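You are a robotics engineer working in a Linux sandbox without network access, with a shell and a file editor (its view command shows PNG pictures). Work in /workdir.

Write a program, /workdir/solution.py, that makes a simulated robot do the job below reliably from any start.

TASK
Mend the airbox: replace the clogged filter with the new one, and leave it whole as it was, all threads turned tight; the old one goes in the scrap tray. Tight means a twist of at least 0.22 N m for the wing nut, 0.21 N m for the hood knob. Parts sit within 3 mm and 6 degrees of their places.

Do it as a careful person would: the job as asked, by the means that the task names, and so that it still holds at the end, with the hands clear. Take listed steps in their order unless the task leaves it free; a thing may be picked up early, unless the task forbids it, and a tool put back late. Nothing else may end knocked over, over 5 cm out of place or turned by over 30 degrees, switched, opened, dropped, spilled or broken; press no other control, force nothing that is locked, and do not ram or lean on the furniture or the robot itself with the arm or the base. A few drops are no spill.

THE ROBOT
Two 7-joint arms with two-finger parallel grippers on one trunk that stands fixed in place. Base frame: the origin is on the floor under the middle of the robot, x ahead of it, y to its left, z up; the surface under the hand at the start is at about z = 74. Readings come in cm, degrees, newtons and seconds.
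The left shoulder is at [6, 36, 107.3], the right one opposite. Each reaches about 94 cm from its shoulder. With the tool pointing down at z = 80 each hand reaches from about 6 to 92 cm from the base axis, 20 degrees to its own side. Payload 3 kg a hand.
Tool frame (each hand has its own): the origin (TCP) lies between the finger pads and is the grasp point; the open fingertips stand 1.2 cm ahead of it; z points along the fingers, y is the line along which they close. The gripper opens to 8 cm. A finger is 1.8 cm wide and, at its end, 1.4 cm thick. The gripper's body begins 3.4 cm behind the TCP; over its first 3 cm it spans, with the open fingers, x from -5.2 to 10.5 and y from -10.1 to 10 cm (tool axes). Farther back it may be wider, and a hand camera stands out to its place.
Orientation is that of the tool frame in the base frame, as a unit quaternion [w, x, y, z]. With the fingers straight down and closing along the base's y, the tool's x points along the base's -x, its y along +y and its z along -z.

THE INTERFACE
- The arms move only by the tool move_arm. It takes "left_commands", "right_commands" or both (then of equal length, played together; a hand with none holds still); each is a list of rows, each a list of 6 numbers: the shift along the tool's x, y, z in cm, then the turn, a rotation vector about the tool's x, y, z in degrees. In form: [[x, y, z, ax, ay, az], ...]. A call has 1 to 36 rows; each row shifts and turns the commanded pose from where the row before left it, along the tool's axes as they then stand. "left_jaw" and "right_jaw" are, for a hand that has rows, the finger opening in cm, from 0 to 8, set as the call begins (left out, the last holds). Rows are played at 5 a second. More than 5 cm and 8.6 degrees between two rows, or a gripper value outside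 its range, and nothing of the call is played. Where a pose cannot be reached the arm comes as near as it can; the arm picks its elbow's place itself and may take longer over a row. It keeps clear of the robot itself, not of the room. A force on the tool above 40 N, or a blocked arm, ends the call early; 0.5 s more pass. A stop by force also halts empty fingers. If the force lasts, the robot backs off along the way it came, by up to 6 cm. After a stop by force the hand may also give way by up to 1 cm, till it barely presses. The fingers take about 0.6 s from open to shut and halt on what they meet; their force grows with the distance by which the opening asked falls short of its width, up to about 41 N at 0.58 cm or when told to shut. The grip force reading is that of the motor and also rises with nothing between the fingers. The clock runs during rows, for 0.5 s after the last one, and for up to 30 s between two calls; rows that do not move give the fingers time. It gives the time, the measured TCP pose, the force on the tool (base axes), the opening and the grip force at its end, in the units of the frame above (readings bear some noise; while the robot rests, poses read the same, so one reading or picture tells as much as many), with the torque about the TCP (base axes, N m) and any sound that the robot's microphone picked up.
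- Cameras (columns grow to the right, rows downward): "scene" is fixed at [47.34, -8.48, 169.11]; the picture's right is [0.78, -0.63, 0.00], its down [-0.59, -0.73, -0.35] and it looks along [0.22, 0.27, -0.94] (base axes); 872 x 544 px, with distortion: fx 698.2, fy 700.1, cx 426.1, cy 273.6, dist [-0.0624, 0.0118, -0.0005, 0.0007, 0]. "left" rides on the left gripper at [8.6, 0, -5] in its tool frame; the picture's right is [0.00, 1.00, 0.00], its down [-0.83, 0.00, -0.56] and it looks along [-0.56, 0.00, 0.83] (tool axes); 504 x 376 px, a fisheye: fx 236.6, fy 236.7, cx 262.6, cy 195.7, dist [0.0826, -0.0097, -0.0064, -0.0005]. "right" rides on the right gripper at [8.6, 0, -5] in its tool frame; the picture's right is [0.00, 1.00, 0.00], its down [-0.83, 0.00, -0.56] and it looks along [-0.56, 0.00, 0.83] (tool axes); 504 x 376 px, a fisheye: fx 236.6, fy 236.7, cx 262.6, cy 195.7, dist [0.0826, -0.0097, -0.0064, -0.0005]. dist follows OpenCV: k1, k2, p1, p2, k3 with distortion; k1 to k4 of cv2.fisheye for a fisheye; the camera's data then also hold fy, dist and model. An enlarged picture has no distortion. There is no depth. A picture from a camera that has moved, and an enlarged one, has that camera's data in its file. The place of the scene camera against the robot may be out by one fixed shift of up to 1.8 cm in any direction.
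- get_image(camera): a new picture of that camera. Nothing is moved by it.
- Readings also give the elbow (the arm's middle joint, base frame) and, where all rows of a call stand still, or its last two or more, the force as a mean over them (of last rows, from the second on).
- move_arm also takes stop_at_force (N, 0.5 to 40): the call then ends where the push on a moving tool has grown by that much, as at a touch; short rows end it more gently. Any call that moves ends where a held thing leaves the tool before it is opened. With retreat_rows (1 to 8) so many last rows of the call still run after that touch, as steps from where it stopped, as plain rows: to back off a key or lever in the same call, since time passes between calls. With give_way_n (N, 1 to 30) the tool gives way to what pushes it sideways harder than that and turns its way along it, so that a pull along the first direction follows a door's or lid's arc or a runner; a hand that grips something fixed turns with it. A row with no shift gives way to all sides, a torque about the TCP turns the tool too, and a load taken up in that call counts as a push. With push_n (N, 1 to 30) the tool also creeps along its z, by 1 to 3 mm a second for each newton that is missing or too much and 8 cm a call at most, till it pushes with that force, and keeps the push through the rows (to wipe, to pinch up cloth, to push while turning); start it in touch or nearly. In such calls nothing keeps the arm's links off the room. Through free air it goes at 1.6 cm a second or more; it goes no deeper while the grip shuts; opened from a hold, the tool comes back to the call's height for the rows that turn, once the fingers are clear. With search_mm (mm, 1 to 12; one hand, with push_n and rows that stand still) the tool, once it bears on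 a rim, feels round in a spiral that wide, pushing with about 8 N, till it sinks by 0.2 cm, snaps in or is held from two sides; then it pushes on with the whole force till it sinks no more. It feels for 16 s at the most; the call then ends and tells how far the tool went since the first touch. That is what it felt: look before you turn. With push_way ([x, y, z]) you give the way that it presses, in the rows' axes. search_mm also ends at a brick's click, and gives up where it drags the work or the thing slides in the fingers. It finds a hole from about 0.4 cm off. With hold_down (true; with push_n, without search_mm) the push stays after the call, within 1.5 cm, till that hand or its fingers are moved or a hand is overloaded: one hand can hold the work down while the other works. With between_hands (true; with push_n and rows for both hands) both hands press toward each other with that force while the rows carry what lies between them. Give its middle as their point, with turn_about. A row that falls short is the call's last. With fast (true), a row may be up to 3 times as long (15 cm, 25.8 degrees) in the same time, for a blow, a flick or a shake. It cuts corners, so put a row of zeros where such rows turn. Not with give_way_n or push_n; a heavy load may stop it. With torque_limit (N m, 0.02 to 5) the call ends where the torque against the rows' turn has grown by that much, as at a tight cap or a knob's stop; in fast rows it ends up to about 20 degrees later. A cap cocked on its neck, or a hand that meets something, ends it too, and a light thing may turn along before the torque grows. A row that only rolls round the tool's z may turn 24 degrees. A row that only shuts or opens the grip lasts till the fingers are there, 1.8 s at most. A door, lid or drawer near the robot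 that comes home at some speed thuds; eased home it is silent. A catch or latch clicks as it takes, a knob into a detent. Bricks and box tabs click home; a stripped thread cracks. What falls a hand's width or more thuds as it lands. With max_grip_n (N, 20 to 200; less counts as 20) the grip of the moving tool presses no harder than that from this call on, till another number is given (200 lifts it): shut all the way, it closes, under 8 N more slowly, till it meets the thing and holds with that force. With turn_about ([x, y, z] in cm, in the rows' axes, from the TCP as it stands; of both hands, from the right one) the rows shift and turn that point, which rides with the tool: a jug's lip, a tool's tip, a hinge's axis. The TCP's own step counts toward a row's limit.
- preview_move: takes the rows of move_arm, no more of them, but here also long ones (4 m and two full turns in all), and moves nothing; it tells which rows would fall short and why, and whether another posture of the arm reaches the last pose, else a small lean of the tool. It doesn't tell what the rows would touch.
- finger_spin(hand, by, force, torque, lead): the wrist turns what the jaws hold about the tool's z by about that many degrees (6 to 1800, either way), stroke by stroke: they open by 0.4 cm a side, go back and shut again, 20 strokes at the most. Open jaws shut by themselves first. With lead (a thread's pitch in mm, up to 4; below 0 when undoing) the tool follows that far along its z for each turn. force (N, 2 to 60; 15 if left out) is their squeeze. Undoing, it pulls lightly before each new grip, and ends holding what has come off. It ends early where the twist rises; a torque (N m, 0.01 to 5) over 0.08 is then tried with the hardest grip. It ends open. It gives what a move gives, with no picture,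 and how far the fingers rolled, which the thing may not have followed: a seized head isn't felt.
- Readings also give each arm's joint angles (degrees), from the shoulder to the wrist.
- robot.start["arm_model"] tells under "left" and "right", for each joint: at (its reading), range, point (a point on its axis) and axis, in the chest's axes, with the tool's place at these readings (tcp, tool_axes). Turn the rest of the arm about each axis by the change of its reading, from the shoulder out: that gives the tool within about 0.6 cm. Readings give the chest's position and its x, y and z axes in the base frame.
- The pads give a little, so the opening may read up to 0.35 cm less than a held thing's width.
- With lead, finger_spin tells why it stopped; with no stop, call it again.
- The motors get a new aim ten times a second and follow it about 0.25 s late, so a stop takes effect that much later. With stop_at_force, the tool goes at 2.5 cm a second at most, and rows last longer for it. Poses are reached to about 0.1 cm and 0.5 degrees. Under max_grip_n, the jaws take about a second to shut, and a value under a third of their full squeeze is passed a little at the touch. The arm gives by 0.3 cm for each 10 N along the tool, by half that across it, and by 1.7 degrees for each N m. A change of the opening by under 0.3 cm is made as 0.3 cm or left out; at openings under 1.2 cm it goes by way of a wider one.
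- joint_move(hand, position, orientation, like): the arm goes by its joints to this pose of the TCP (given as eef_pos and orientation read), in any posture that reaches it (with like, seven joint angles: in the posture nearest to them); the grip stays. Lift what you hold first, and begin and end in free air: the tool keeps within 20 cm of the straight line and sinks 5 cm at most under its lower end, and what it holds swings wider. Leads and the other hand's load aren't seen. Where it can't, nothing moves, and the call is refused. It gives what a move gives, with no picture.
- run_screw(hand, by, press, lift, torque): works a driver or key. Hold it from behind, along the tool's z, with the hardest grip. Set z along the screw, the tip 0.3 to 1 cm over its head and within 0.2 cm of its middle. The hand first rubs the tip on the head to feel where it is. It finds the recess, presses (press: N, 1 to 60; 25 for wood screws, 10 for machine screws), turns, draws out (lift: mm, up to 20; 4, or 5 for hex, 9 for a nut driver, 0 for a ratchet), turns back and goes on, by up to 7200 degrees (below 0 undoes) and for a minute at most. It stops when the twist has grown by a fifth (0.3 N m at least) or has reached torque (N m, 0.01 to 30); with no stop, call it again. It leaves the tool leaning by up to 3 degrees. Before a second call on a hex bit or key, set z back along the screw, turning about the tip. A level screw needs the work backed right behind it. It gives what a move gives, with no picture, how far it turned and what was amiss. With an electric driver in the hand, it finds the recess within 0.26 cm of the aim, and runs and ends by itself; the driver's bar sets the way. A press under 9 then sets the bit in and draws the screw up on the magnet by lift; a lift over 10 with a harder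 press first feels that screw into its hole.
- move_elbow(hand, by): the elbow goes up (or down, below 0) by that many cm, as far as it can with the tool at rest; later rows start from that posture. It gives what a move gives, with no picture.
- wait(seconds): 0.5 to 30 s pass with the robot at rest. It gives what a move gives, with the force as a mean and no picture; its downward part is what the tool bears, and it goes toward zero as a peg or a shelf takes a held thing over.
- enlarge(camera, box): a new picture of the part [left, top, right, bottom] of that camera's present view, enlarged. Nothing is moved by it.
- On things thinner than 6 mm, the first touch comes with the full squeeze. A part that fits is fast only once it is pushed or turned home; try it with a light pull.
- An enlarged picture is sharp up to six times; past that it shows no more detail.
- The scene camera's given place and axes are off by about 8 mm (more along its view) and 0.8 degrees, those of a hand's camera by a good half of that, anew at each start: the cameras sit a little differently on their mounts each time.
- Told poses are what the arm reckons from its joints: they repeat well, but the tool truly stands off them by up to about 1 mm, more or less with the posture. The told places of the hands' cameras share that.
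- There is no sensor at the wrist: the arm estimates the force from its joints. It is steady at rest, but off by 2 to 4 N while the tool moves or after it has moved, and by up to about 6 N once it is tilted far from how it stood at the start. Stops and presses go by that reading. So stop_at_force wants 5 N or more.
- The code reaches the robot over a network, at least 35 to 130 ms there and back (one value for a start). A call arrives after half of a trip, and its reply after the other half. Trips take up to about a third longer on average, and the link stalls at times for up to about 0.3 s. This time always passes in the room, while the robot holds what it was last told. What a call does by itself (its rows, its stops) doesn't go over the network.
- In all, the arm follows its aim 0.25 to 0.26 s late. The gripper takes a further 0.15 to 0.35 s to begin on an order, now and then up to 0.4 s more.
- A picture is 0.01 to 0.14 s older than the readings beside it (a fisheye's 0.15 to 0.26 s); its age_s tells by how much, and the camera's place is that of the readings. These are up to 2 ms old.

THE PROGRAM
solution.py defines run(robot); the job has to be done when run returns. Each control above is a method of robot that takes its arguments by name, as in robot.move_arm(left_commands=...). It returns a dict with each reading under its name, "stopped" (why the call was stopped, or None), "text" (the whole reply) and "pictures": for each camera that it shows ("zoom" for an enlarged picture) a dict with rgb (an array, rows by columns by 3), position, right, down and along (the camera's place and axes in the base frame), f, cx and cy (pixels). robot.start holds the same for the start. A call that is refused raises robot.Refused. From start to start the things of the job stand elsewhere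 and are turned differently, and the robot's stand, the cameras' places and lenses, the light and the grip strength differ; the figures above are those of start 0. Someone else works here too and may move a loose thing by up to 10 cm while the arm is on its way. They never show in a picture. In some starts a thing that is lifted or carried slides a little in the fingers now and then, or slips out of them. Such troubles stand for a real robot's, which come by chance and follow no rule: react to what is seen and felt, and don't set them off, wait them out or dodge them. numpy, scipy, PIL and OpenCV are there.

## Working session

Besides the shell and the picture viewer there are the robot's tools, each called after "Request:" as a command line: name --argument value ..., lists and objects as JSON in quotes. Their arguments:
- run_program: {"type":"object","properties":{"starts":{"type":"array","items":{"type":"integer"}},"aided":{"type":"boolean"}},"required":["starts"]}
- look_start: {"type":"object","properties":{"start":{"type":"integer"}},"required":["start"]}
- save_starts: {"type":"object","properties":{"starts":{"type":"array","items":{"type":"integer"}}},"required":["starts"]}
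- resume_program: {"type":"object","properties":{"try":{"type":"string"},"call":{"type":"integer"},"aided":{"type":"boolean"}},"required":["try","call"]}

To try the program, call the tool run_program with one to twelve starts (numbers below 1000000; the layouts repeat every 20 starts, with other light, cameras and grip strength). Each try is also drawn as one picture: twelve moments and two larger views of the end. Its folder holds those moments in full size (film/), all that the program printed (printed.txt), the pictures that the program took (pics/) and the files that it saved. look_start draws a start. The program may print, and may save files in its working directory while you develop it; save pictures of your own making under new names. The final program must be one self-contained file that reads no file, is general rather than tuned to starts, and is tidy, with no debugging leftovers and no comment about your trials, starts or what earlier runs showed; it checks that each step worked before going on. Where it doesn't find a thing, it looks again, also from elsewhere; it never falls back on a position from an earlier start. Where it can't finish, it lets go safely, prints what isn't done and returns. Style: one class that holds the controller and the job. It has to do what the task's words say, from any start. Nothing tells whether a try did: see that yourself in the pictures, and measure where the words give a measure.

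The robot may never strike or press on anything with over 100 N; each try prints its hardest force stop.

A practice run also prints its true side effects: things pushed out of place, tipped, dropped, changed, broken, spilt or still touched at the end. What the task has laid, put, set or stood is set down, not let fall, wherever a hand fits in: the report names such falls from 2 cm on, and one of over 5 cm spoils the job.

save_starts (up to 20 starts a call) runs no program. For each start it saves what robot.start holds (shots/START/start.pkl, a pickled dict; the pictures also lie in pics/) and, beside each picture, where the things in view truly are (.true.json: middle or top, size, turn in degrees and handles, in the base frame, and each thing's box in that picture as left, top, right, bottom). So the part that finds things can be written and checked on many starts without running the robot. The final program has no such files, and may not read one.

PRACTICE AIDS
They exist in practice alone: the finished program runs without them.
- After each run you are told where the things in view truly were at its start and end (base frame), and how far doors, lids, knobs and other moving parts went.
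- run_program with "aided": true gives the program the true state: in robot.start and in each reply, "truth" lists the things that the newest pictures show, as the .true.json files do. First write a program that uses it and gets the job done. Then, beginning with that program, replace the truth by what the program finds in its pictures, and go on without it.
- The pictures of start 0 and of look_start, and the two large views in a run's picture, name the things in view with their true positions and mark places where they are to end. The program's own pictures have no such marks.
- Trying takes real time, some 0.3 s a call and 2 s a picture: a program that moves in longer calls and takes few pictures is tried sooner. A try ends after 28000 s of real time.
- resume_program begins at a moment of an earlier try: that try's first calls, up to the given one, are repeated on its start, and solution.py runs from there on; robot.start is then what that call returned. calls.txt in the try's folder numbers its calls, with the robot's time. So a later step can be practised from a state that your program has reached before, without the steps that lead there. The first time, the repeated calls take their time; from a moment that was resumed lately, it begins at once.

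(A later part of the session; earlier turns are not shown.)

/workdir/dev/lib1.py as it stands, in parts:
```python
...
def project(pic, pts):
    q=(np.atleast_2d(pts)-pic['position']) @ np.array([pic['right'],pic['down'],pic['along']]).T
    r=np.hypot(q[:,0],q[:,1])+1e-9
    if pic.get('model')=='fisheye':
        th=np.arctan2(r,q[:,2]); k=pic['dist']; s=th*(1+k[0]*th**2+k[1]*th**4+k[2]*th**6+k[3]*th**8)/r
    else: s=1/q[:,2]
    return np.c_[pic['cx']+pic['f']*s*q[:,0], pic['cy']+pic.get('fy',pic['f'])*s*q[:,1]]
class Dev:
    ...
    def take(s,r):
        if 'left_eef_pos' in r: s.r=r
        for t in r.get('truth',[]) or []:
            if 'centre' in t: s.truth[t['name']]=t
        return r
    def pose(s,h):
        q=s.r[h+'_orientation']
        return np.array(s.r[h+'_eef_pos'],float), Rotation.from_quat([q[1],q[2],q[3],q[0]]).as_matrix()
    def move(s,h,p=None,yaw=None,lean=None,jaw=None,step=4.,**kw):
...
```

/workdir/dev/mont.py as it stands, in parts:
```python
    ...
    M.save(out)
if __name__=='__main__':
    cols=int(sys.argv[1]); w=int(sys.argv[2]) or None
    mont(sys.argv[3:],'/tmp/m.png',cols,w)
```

```bash
cd /workdir; sed 's/array//g' runs/020_start16/printed.txt | grep -v settle | cut -c1-230 | head -50; ls runs/020_start16
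```

```text
pick hood knob [-0.08  0.06 -0.04] 3.01 38.6
unscrewed hood knob [88.0, 89.8]
carry hood knob (([-0.06, -0.14, -0.01]), 1) (([ 0.11,  0.12, -0.02]), 0) None
put hood knob 76.62
pick red airbox hood [ 0.04  0.02 -0.04] 5.77 38.9
carry red airbox hood (([-0.03,  0.05,  2.17]), 0) (([0.13, 0.09, 2.15]), 1) None
put red airbox hood 81.52
nut yaw -90.0
w0 0.0
pick wing nut [ 0.01 -0.07 -0.03] 3.29 38.7
unscrewed wing nut [86.0, 87.5]
carry wing nut (([-0.29, -0.12,  0.46]), 0) (([-0.  ,  0.12,  0.5 ]), 0) None
put wing nut 76.64
pick filter retaining plate [ 0.02  0.   -0.04] 1.89 39.5
carry filter retaining plate (([-0.03,  0.11,  1.52]), 0) (([0.1 , 0.11, 1.56]), 0) None
put filter retaining plate 77.73
pick clogged filter [ 0.06 -0.05  0.  ] 4.34 39.4
carry clogged filter (([-0.32, -0.02,  1.69]), 0) (([-0.24,  0.03,  1.66]), 0) None
put clogged filter 79.49
pick new filter [ 0.04  0.01 -0.11] 4.34 39.0
carry new filter (([-0.39,  0.  ,  1.61]), 0) (([-0.4 ,  0.13,  1.64]), 1) None
probe new filter [0.45, 0] err [0.03 0.01] [0.07 0.  ] z 83.79 part (([65. , -0.3, 82.5]), -90.0) 80.2 base (([64.9,  0.1, 81.9]), -90.0) 0 rel (([-0.45,  0.07,  1.63]), 0) True
probe new filter [0.3, 0] err [ 0.02 -0.01] [0.04 0.03] z 83.23 part (([65. , -0.1, 81.9]), -90.0) 79.6 base (([65. ,  0. , 81.9]), -90.0) 0 rel (([-0.44,  0.03,  1.68]), 0) True
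probe new filter [0, 0.3] err [-0.08 -0.05] [-0.06  0.05] z 83.8 part (([64.6,  0.2, 82.5]), -90.0) 80.1 base (([65. ,  0. , 81.9]), -90.0) 0 rel (([-0.45,  0.04,  1.64]), 1) True
probe new filter [0, 0.2] err [0.01 0.04] [-0.03 -0.02] z 83.63 part (([64.7,  0.1, 82.3]), -90.0) 80.0 base (([64.9,  0.1, 81.9]), -90.0) 0 rel (([-0.4 ,  0.07,  1.65]), 1) True
probe new filter [0, 0] err [ 0.   -0.03] [-0.01  0.04] z 83.23 part (([64.9,  0.2, 81.9]), -90.0) 79.6 base (([64.9,  0.1, 81.9]), -90.0) 0 rel (([-0.43,  0.09,  1.67]), 0) True
pick filter retaining plate [ 0.01  0.02 -0.07] 1.93 38.7
carry filter retaining plate (([0.02, 0.08, 1.35]), 1) (([-0.13,  0.1 ,  1.32]), 1) None
probe filter retaining plate [0.45, 0] err [-0.07  0.02] [-0.06  0.07] z 90.13 part (([64.9, -0.3, 88.8]), -90.0) 88.0 base (([64.9,  0.1, 81.9]), -90.0) 0 rel (([-0.11,  0.04,  1.33]), 1) True
probe filter retaining plate [0.3, 0] err [-0.02  0.  ] [0.03 0.02] z 87.94 part (([65. , -0.2, 86.6]), -90.0) 85.8 base (([64.9,  0. , 81.9]), -90.0) 0 rel (([-0.11,  0.03,  1.34]), 1) True
probe filter retaining plate [0, 0.3] err [0.   0.02] [-0.03  0.04] z 90.12 part (([64.6,  0.2, 88.8]), -90.0) 88.0 base (([65. ,  0. , 81.9]), -90.0) 0 rel (([-0.2 ,  0.07,  1.32]), 1) True
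probe filter retaining plate [0, 0] err [-0.09 -0.01] [-0.05 -0.02] z 85.95 part (([64.9,  0.1, 84.6]), -90.0) 83.8 base (([64.9,  0.1, 81.9]), -90.0) 0 rel (([-0.15,  0.05,  1.35]), 1) True
pick wing nut [ 0.05  0.   -0.11] 3.29 38.5
carry wing nut (([0.04, 0.09, 0.6 ]), 1) (([-0.14, -0.06,  0.62]), 1) None
probe wing nut [0.45, 0] err [0.05 0.04] [0.09 0.  ] z 89.75 part (([65.5,  0.1, 89.1]), -90.0) 88.3 base (([64.9,  0.1, 81.9]), -90.0) 0 rel (([-0.08, -0.06,  0.65]), 3) True
probe wing nut [0.3, 0] err [0.02 0.01] [0.   0.05] z 89.64 part (([65.2,  0.2, 89. ]), -90.0) 88.2 base (([64.9,  0.1, 81.9]), -90.0) 0 rel (([-0.14, -0.11,  0.64]), 3) True
probe wing nut [0.2, 0] err [0.02 0.  ] [-0.05  0.02] z 87.29 part (([65.1,  0.1, 86.7]), -90.0) 85.9 base (([65.1,  0.1, 81.9]), -90.0) 1 rel (([-0.09, -0.04,  0.59]), 1) True
probe wing nut [0, 0.3] err [-0.02  0.  ] [-0.03  0.03] z 88.45 part (([64.9, -0.2, 87.9]), -90.0) 87.1 base (([65. , -0.2, 82.8]), -90.0) 3 rel (([-0.11, -0.03,  0.55]), 1) True
probe wing nut [0, 0.2] err [ 0.03 -0.02] [0.02 0.02] z 88.11 part (([65. , -0.1, 87.5]), -90.0) 86.7 base (([65. , -0.4, 82.7]), -90.0) 4 rel (([-0.06, -0.04,  0.61]), 1) True
probe wing nut [0, 0] err [-0.01 -0.02] [0.02 0.09] z 90.33 part (([65. ,  0.2, 89.7]), -90.0) 89.0 base (([65. ,  0.4, 82.3]), -90.0) 12 rel (([-0.06, -0.07,  0.63]), 1) True
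nut {'name': 'wing nut', 'centre': [54.5, -7.6, 76.0], 'size': [3.4, 1.5, 1.5], 'yaw': 126.0, 'tilt': 132, 'foot_top_z': [74.9, 77.0]}
pick red airbox hood [-0.06 -0.03 -0.15] 5.77 39.4
carry red airbox hood (([-0.06,  0.05,  1.95]), 0) (([-0.2 ,  0.08,  2.04]), 0) None
probe red airbox hood [0.45, 0] err [-0.02  0.01] [0.03 0.03] z 87.18 part (([65. ,  0.1, 85.3]), -90.0) 80.9 base (([65. ,  0.6, 82.4]), -90.0) 9 rel (([-0.36,  0.11,  1.88]), 5) True
probe red airbox hood [0.3, 0] err [-0.02 -0.02] [ 0.02 -0.01] z 87.16 part (([65. ,  0.3, 85.2]), -90.0) 80.8 base (([64.9,  0.7, 82.4]), -90.0) 8 rel (([-0.44,  0.09,  1.96]), 6) True
probe red airbox hood [0.2, 0] err [ 0.   -0.02] [ 0.05 -0.08] z 87.28 part (([65.1,  0.3, 85.3]), -90.0) 80.9 base (([65. ,  0.7, 82.4]), -90.0) 10 rel (([-0.39,  0.04,  1.98]), 6) True
probe red airbox hood [0, 0.3] err [ 0.04 -0.02] [0.05 0.  ] z 87.22 part (([64.8,  0.6, 85.3]), -90.0) 80.9 base (([65. ,  0.8, 82.3]), -90.0) 11 rel (([-0.42,  0.02,  1.92]), 6) True
probe red airbox hood [0, 0.2] err [0.   0.01] [0.04 0.  ] z 87.22 part (([64.8,  0.6, 85.3]), -90.0) 80.9 base (([65. ,  1. , 82.3]), -90.0) 11 rel (([-0.41,  0.12,  1.92]), 6) True
probe red airbox hood [0, 0] err [-0.04 -0.01] [-0.03  0.12] z 87.16 part (([65. ,  0.6, 85.2]), -90.0) 80.8 base (([65. ,  1.1, 82.3]), -90.0) 10 rel (([-0.32,  0.05,  1.96]), 5) True
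pick hood knob [ 0.    0.   -0.03] 2.97 38.4
calls.txt
film
film.png
log.pkl
pics
printed.txt
solution.py
```

```bash
cd /workdir; cat > dev/lg.py <<'E'
import pickle, cv2, numpy as np, sys
def load(run):
    L=pickle.load(open(f'/workdir/runs/{run}/log.pkl','rb'))
    for i,e in enumerate(L):
        e['i']=i; e['pic']['rgb']=cv2.imdecode(e['pic']['png'],1)
        for k in('position','right','down','along'): e['pic'][k]=np.array(e['pic'][k],float)
    return L
def sheet(ims,cols,w=None,labels=None,out='/tmp/m.png'):
    w=w or max(i.shape[1] for i in ims)
    ims=[cv2.resize(i,(w,int(i.shape[0]*w/i.shape[1])),interpolation=cv2.INTER_AREA if i.shape[1]>w else cv2.INTER_CUBIC) for i in ims]
    H=max(i.shape[0] for i in ims); M=np.zeros((H*((len(ims)+cols-1)//cols),w*min(cols,len(ims)),3),np.uint8)
    for k,i in enumerate(ims):
        if i.ndim==2: i=np.dstack([i]*3)
        i=np.ascontiguousarray(i)
        if labels: cv2.putText(i,str(labels[k]),(3,14),0,.45,(255,255,0),1)
        M[H*(k//cols):H*(k//cols)+i.shape[0],w*(k%cols):w*(k%cols+1)]=i
    cv2.imwrite(out,M[...,::-1])
if __name__=='__main__':
    L=load(sys.argv[1])
    if len(sys.argv)==2:
        last=None
        for e in L:
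            if e['tag']!=last: print(e['i'],e['tag'],end=' | ')
            last=e['tag']
    else:
        idx=[int(a) for a in sys.argv[4:]]
        sheet([L[i]['pic']['rgb'] for i in idx],int(sys.argv[2]),int(sys.argv[3]) or None,['%d %s'%(i,L[i]['tag']) for i in idx])
E
python3 dev/lg.py 020_start16; python3 dev/lg.py 020_start16 4 430 2 3 6 7 10 11 15 16 19 20 29 30
```

```text
0 scene | 1 top | 2 whole | 10 pre hood knob | 11 gripped hood knob | 12 lift0 knob | 13 lift1 knob | 14 held hood knob | 15 board hood knob | 21 hood only | 25 pre red airbox hood | 26 gripped red airbox hood | 27 held red airbox hood | 28 board red airbox hood | 32 open | 36 open near | 40 pre wing nut | 41 gripped wing nut | 42 lift0 nut | 43 lift1 nut | 44 held wing nut | 45 board wing nut | 51 pre filter retaining plate | 52 gripped filter retaining plate | 53 held filter retaining plate | 54 board filter retaining plate | 60 filter on | 64 pre clogged filter | 65 gripped clogged filter | 66 held clogged filter | 67 tray clogged filter | 71 bare | 75 board new filter | 79 pre new filter | 80 gripped new filter | 81 held new filter | 82 probe new filter | 87 new on | 91 pre filter retaining plate | 92 gripped filter retaining plate | 93 held filter retaining plate | 94 probe filter retaining plate | 98 pre wing nut | 99 gripped wing nut | 100 held wing nut | 101 probe wing nut | 107 pre red airbox hood | 108 gripped red airbox hood | 109 held red airbox hood | 110 probe red airbox hood | 116 pre hood knob | 117 gripped hood knob | 118 held hood knob | 119 probe hood knob | 
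```

View /tmp/m.png

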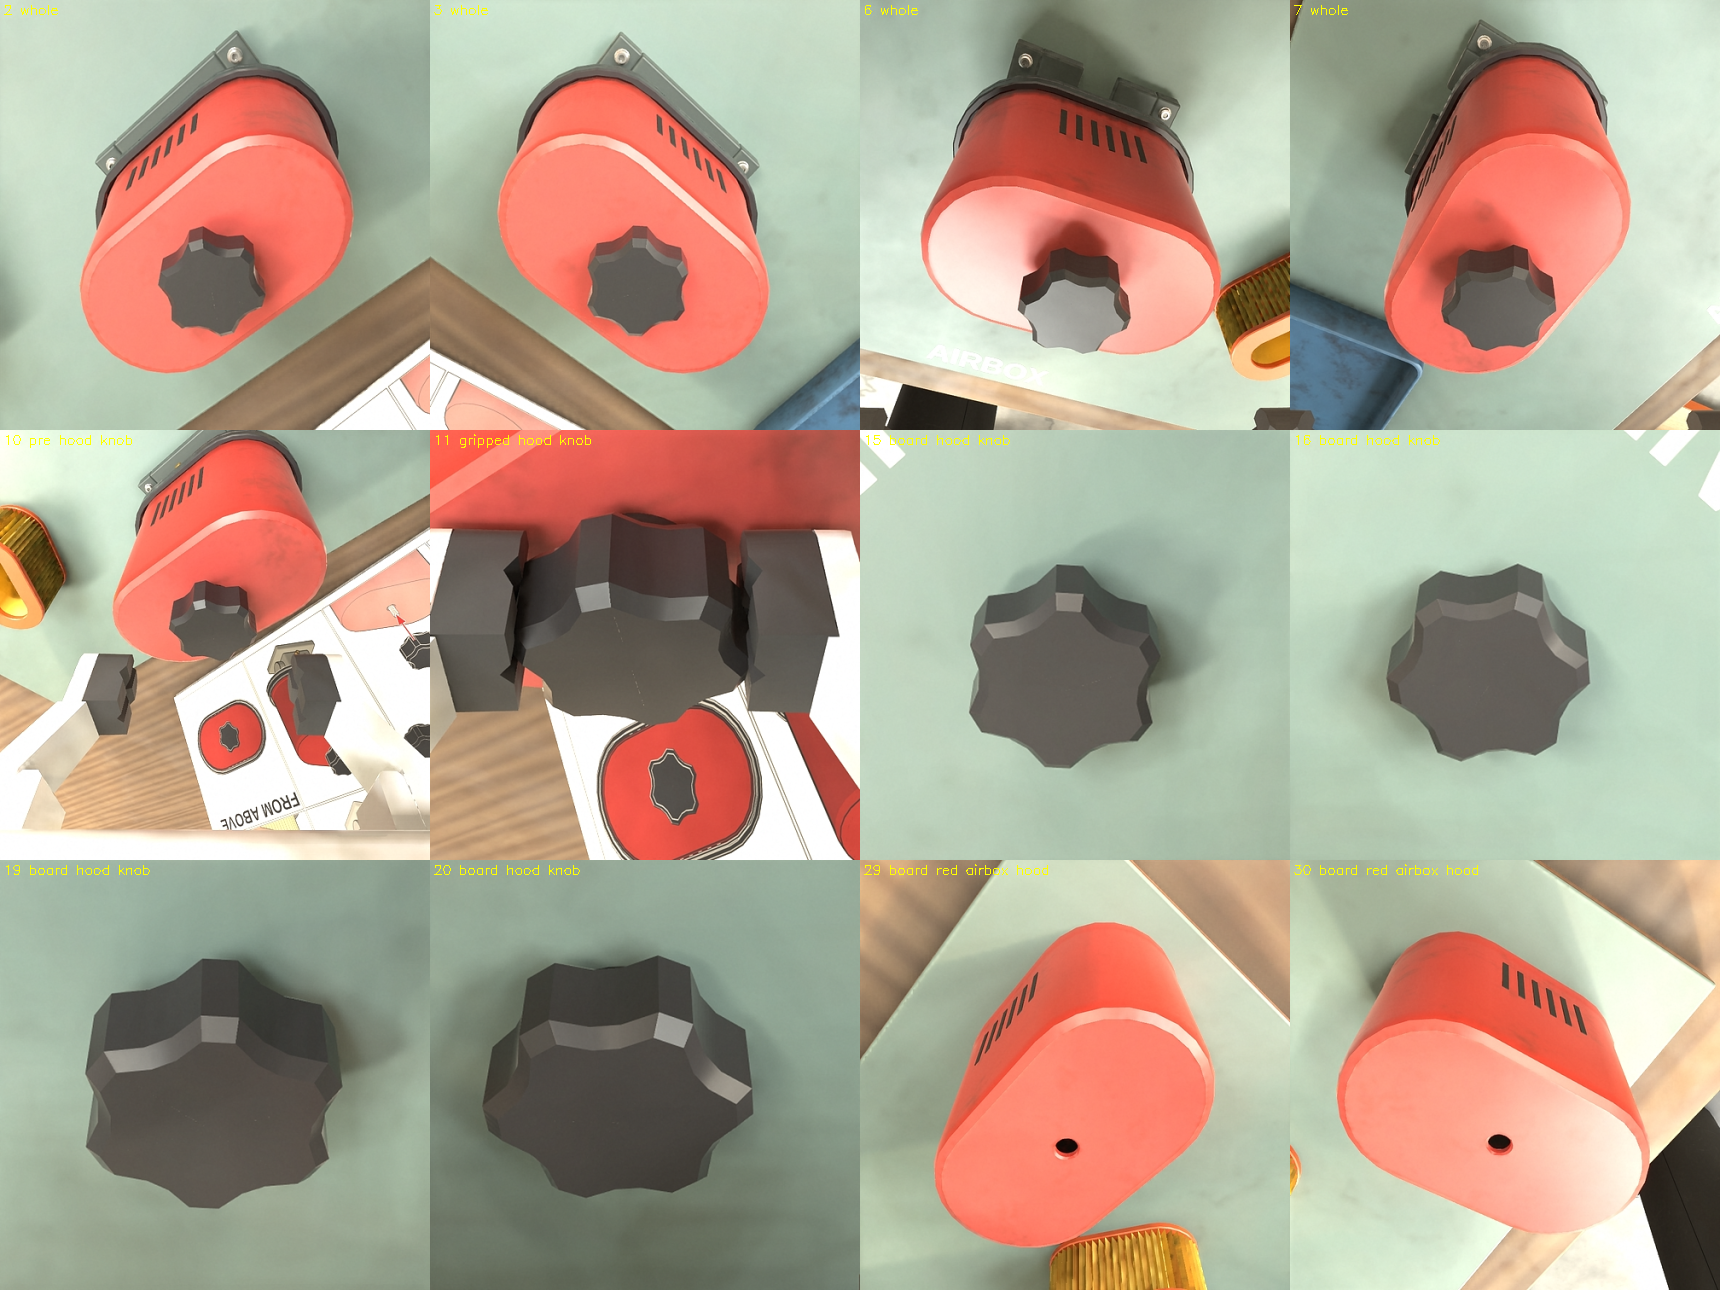

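```bash
cd /workdir; python3 dev/lg.py 020_start16 4 430 32 33 36 37 41 44 46 47 49 50 54 55 58 59 52 53
```

```text
(no output)
```

View /tmp/m.png

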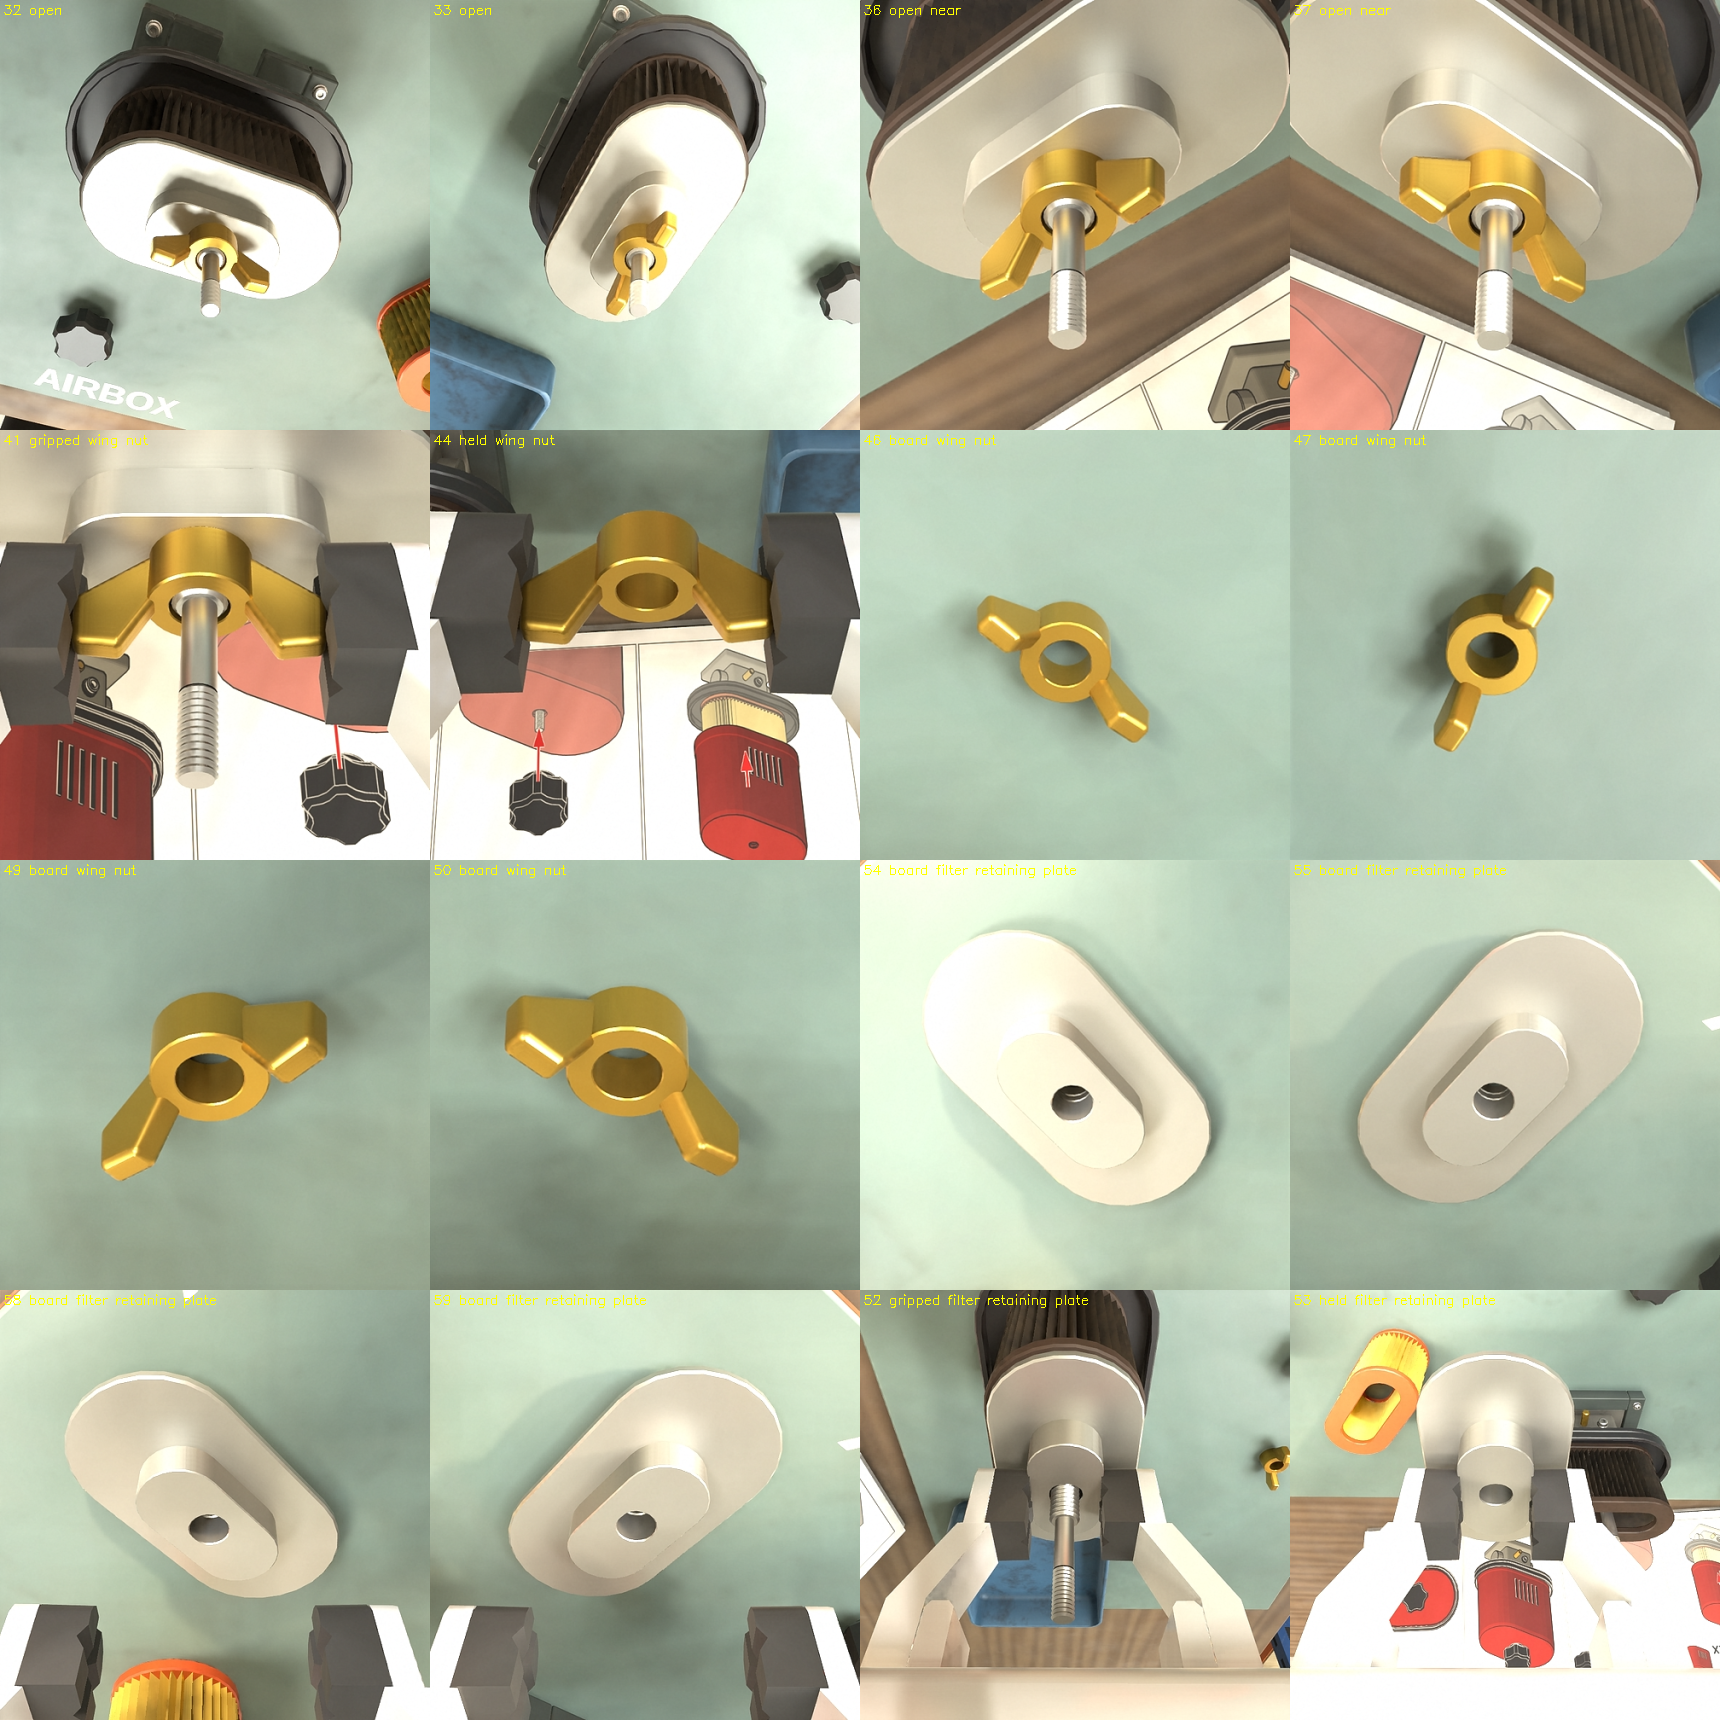

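```bash
cd /workdir; python3 dev/lg.py 020_start16 4 430 60 61 65 66 67 71 72 73 75 76 79 80 81 86 88 109
```

```text
(no output)
```

View /tmp/m.png

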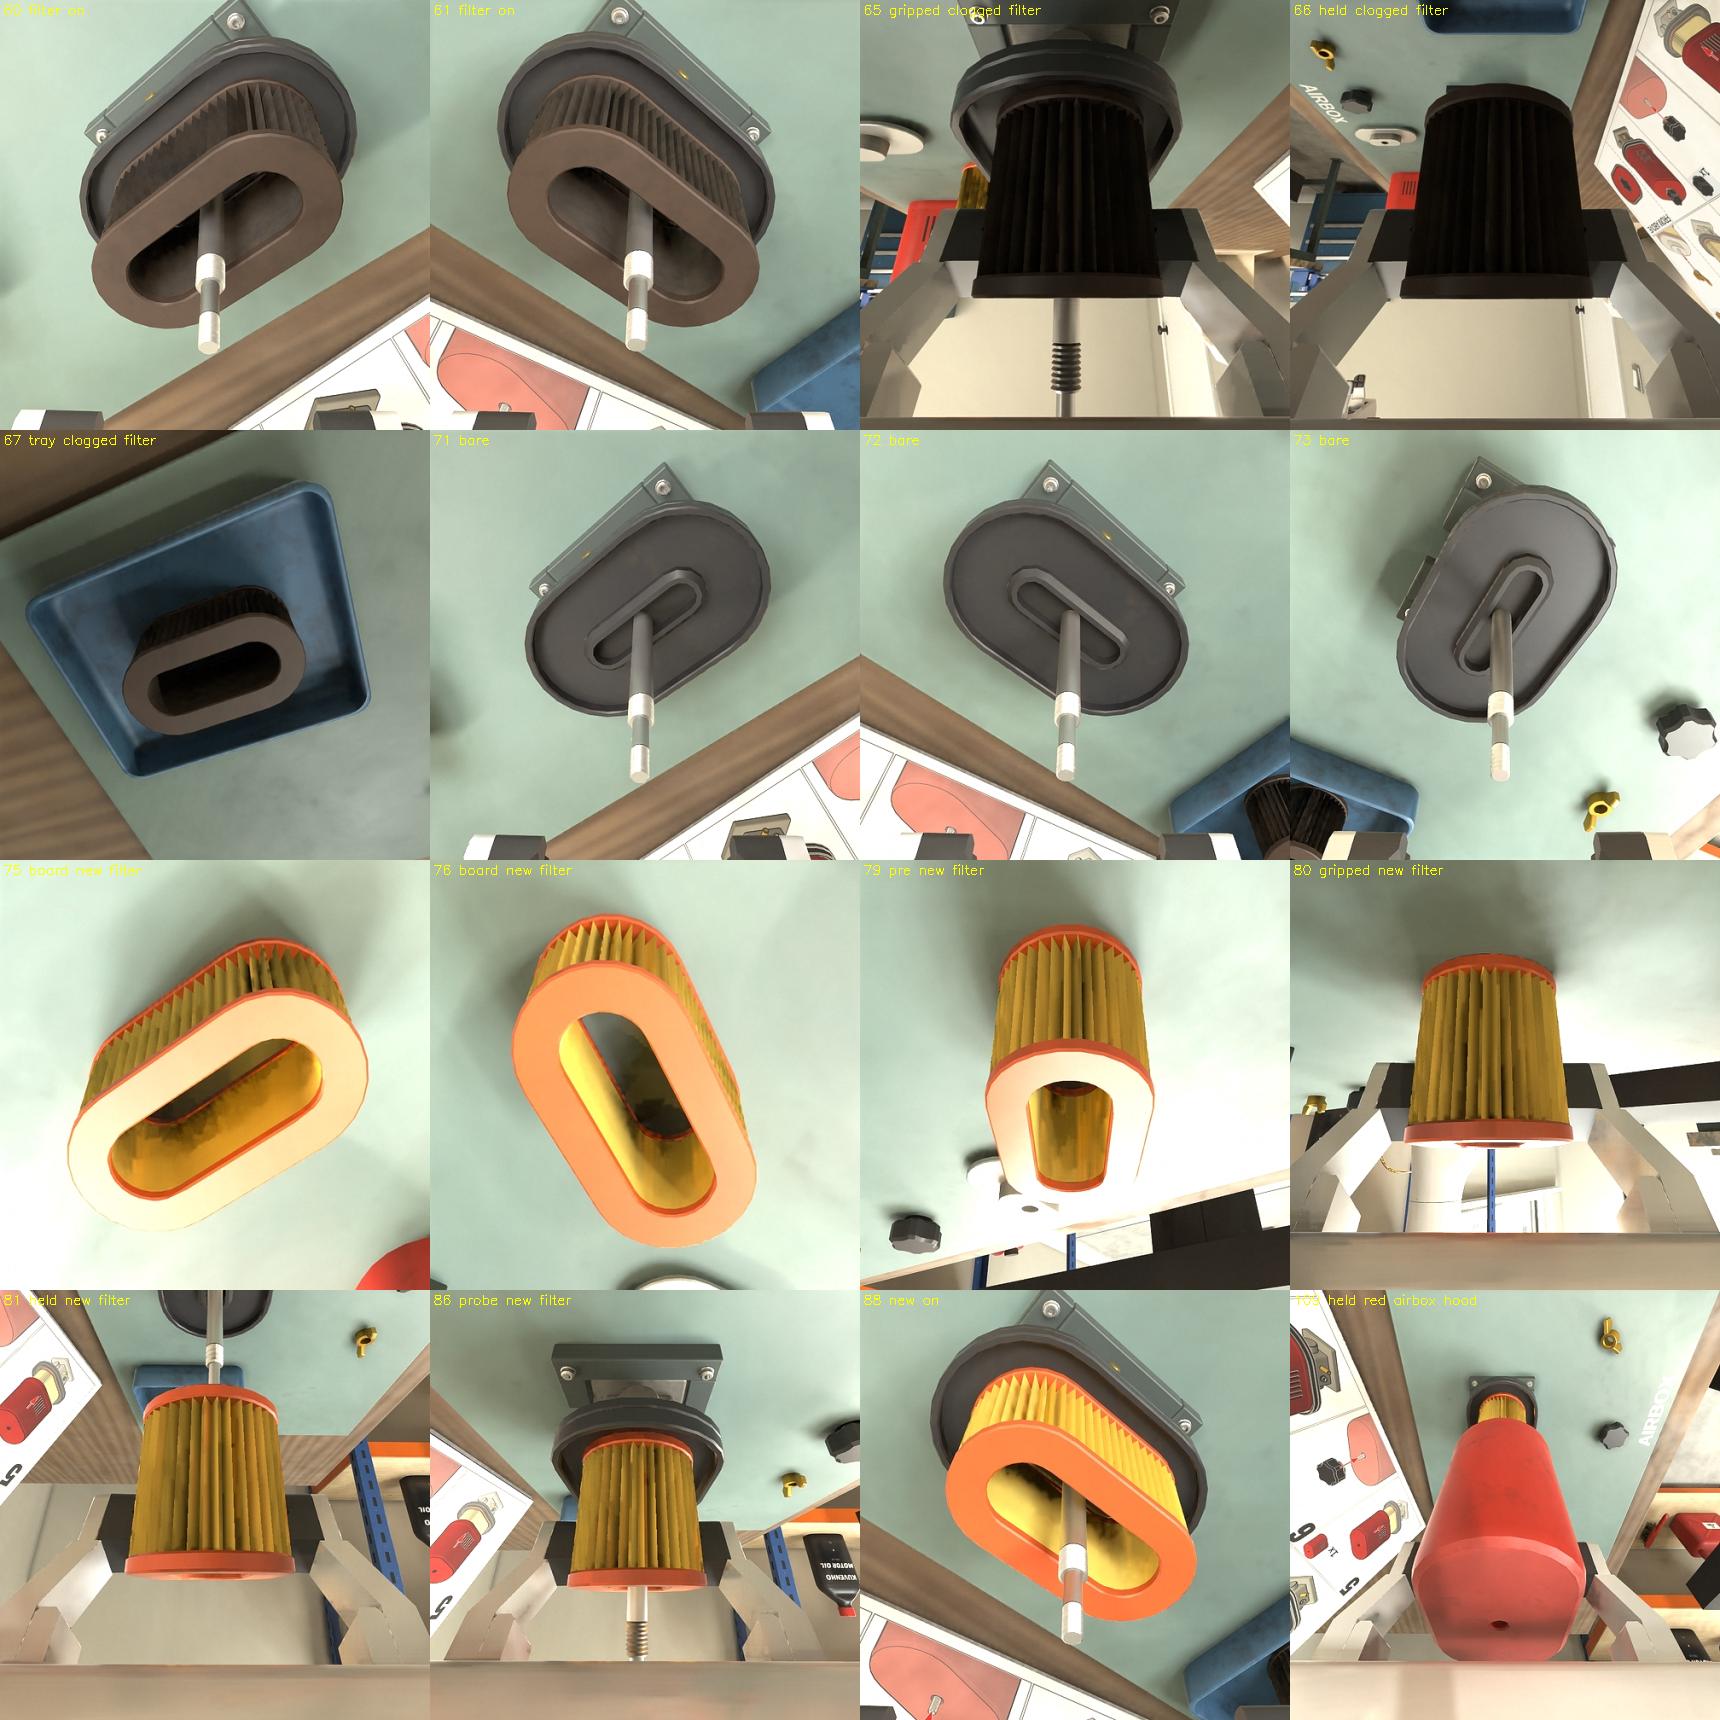

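```bash
cd /workdir; cat > dev/e15.py <<'E'
def run(robot):
    d=Dev(robot); h='right'
    d.move('left',[40,45,108])
    def e(): return np.round((d.pose(h)[0]-d.h[h].p)*10,1).tolist()
    def a(): return np.round(Rotation.from_matrix(d.pose(h)[1]@d.h[h].R.T).as_rotvec(degrees=True),1).tolist()
    d.move(h,[60,-5,100],90); print('arr',e(),a())
    for i in range(3): d.move(h); print('zero',e())
    d.take(robot.wait(seconds=3)); print('wait',e())
    for ax in range(3):
        for s in (0.02,-0.02):
            p0=d.pose(h)[0]; out=[]
            for i in range(10):
                d.move(h,d.h[h].p+np.eye(3)[ax]*s); out.append(round((d.pose(h)[0]-p0)[ax]*10,1))
            print('axis',ax,s,[float(v) for v in out],e())
    rng=np.random.default_rng(0)
    for k in range(6):
        q=np.array([60,-5,100])+rng.uniform(-5,5,3)*[1,1,0]
        d.move(h,q); o=[e()]
        for i in range(5): d.move(h,d.h[h].p-[0,0,.4],step=.2); o.append(e()[:2])
        print('desc',o)
    for k in range(6):
        q=np.array([60,-5,100])+rng.uniform(-5,5,3)*[1,1,0]
        d.move(h,q); o=[]
        for i in range(6):
            er=q-d.pose(h)[0]; o.append(np.round(-er[:2]*10,1).tolist()); d.move(h,d.h[h].p+[er[0]*.5,er[1]*.5,0])
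        print('half',o)
E
cat dev/lib1.py dev/e15.py > solution.py
```

```text
(no output)
```

Request:
run_program --starts '[5]' --aided true

```text
start 5: the program ran to its end; ended at 131 s after 144 calls; force stops 0; side effects: none; picture: runs/021_start5/film.png
truly, at the start (base frame, cm): new filter middle [65.3, -22.0, 77.7], turned -179.0 degrees; red airbox hood middle [60.0, -10.0, 83.5], turned -90.0 degrees; hood knob middle [60.0, -10.0, 88.4], turned -90.0 degrees; scrap tray top [62.5, 11.5, 75.8], turned -90.0 degrees; airbox base middle [60.0, -10.0, 81.9], turned -90.0 degrees; airbox board middle [55.5, -10.0, 75.2], turned -90.0 degrees; scrap tray middle [62.5, 11.5, 76.8], turned -90.0 degrees
truly, at the end (base frame, cm): new filter middle [65.3, -22.0, 77.7], turned -179.0 degrees; red airbox hood middle [60.0, -10.0, 83.5], turned -90.0 degrees; hood knob middle [60.0, -10.0, 88.4], turned -90.0 degrees; scrap tray top [62.5, 11.5, 75.8], turned -90.0 degrees; airbox base middle [60.0, -10.0, 81.9], turned -90.0 degrees; airbox board middle [55.5, -10.0, 75.2], turned -90.0 degrees; scrap tray middle [62.5, 11.5, 76.8], turned -90.0 degrees; airbox leaflet middle [87.1, -5.4, 87.3], turned -87.0 degrees
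arr [-0.1, 0.2, -0.2] [-0.0, -0.2, -0.2]
zero [0.0, 0.0, -0.7]
zero [0.0, 0.0, -0.6]
zero [0.0, 0.0, -0.6]
wait [0.0, 0.0, -0.6]
axis 0 0.02 [-0.1, 0.0, 0.0, 0.6, 0.6, 0.6, 1.6, 1.3, 1.3, 2.2] [0.2, 0.1, -0.2]
axis 0 -0.02 [-0.1, -1.1, -1.1, -1.1, -1.1, -1.1, -1.1, -2.0, -2.0, -2.0] [0.2, -0.6, -0.2]
axis 1 0.02 [0.0, 1.0, 0.9, 0.9, 0.9, 0.9, 1.7, 1.6, 2.3, 2.3] [0.4, -0.3, -0.1]
axis 1 -0.02 [0.0, 0.0, 0.0, 0.0, -1.7, -1.6, -1.6, -1.6, -1.6, -1.6] [-0.1, 0.1, -0.1]
axis 2 0.02 [0.0, 0.0, 0.0, 0.9, 0.9, 0.9, 0.9, 0.9, 2.2, 2.2] [0.4, -0.6, 0.1]
axis 2 -0.02 [0.0, 0.0, -1.2, -1.1, -1.1, -1.1, -1.1, -2.3, -2.2, -2.2] [0.1, -0.7, -0.1]
desc [[-0.4, -0.6, 0.2], [-0.1, 0.0], [-0.4, 0.2], [-0.3, 0.1], [-0.2, 0.1], [0.1, 0.1]]
desc [[-0.1, -0.6, -0.4], [0.0, -0.4], [0.5, -0.2], [0.4, -0.3], [0.3, -0.4], [0.3, -0.3]]
desc [[-0.1, -0.9, 0.8], [0.2, -0.7], [0.0, -0.5], [0.0, -0.6], [0.1, -0.6], [0.1, -0.5]]
desc [[-0.5, -0.4, 1.6], [-0.3, -0.4], [-0.0, -0.5], [-0.0, -0.1], [0.2, -0.3], [0.3, -0.3]]
desc [[-0.5, -0.3, 2.4], [-0.3, -0.4], [-0.2, -0.2], [-0.2, -0.2], [-0.1, -0.3], [-0.3, -0.1]]
desc [[-0.3, -0.5, 2.2], [-0.6, -0.2], [-0.3, -0.3], [-0.2, -0.1], [-0.1, -0.0], [-0.1, 0.1]]
half [[-0.6, -0.6], [0.5, -0.1], [0.4, -0.1], [0.4, -0.1], [-0.6, -0.6], [-0.2, 0.8]]
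half [[0.4, -0.5], [-0.0, 0.1], [-0.0, 0.1], [-0.0, 0.1], [-0.0, 0.1], [-0.0, 0.1]]
half [[-0.5, -1.0], [0.1, 0.2], [0.2, 0.1], [0.2, 0.1], [0.2, 0.1], [0.2, 0.1]]
half [[-0.2, -0.6], [-0.3, -0.9], [0.3, 0.3], [-0.5, 0.0], [-0.4, -0.1], [0.7, -0.6]]
half [[0.3, -0.6], [0.2, -0.7], [-0.5, 0.3], [-0.5, 0.2], [0.3, -0.7], [0.2, -0.7]]
half [[-1.0, -0.7], [0.5, -0.4], [0.5, -0.4], [0.5, -0.4], [-0.1, 0.6], [-0.1, 0.5]]
```

```bash
cd /workdir; cat runs/021_start5/printed.txt | head -14
```

```text
arr [-0.1, 0.2, -0.2] [-0.0, -0.2, -0.2]
zero [0.0, 0.0, -0.7]
zero [0.0, 0.0, -0.6]
zero [0.0, 0.0, -0.6]
wait [0.0, 0.0, -0.6]
axis 0 0.02 [-0.1, 0.0, 0.0, 0.6, 0.6, 0.6, 1.6, 1.3, 1.3, 2.2] [0.2, 0.1, -0.2]
axis 0 -0.02 [-0.1, -1.1, -1.1, -1.1, -1.1, -1.1, -1.1, -2.0, -2.0, -2.0] [0.2, -0.6, -0.2]
axis 1 0.02 [0.0, 1.0, 0.9, 0.9, 0.9, 0.9, 1.7, 1.6, 2.3, 2.3] [0.4, -0.3, -0.1]
axis 1 -0.02 [0.0, 0.0, 0.0, 0.0, -1.7, -1.6, -1.6, -1.6, -1.6, -1.6] [-0.1, 0.1, -0.1]
axis 2 0.02 [0.0, 0.0, 0.0, 0.9, 0.9, 0.9, 0.9, 0.9, 2.2, 2.2] [0.4, -0.6, 0.1]
axis 2 -0.02 [0.0, 0.0, -1.2, -1.1, -1.1, -1.1, -1.1, -2.3, -2.2, -2.2] [0.1, -0.7, -0.1]
desc [[-0.4, -0.6, 0.2], [-0.1, 0.0], [-0.4, 0.2], [-0.3, 0.1], [-0.2, 0.1], [0.1, 0.1]]
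desc [[-0.1, -0.6, -0.4], [0.0, -0.4], [0.5, -0.2], [0.4, -0.3], [0.3, -0.4], [0.3, -0.3]]
desc [[-0.1, -0.9, 0.8], [0.2, -0.7], [0.0, -0.5], [0.0, -0.6], [0.1, -0.6], [0.1, -0.5]]
```

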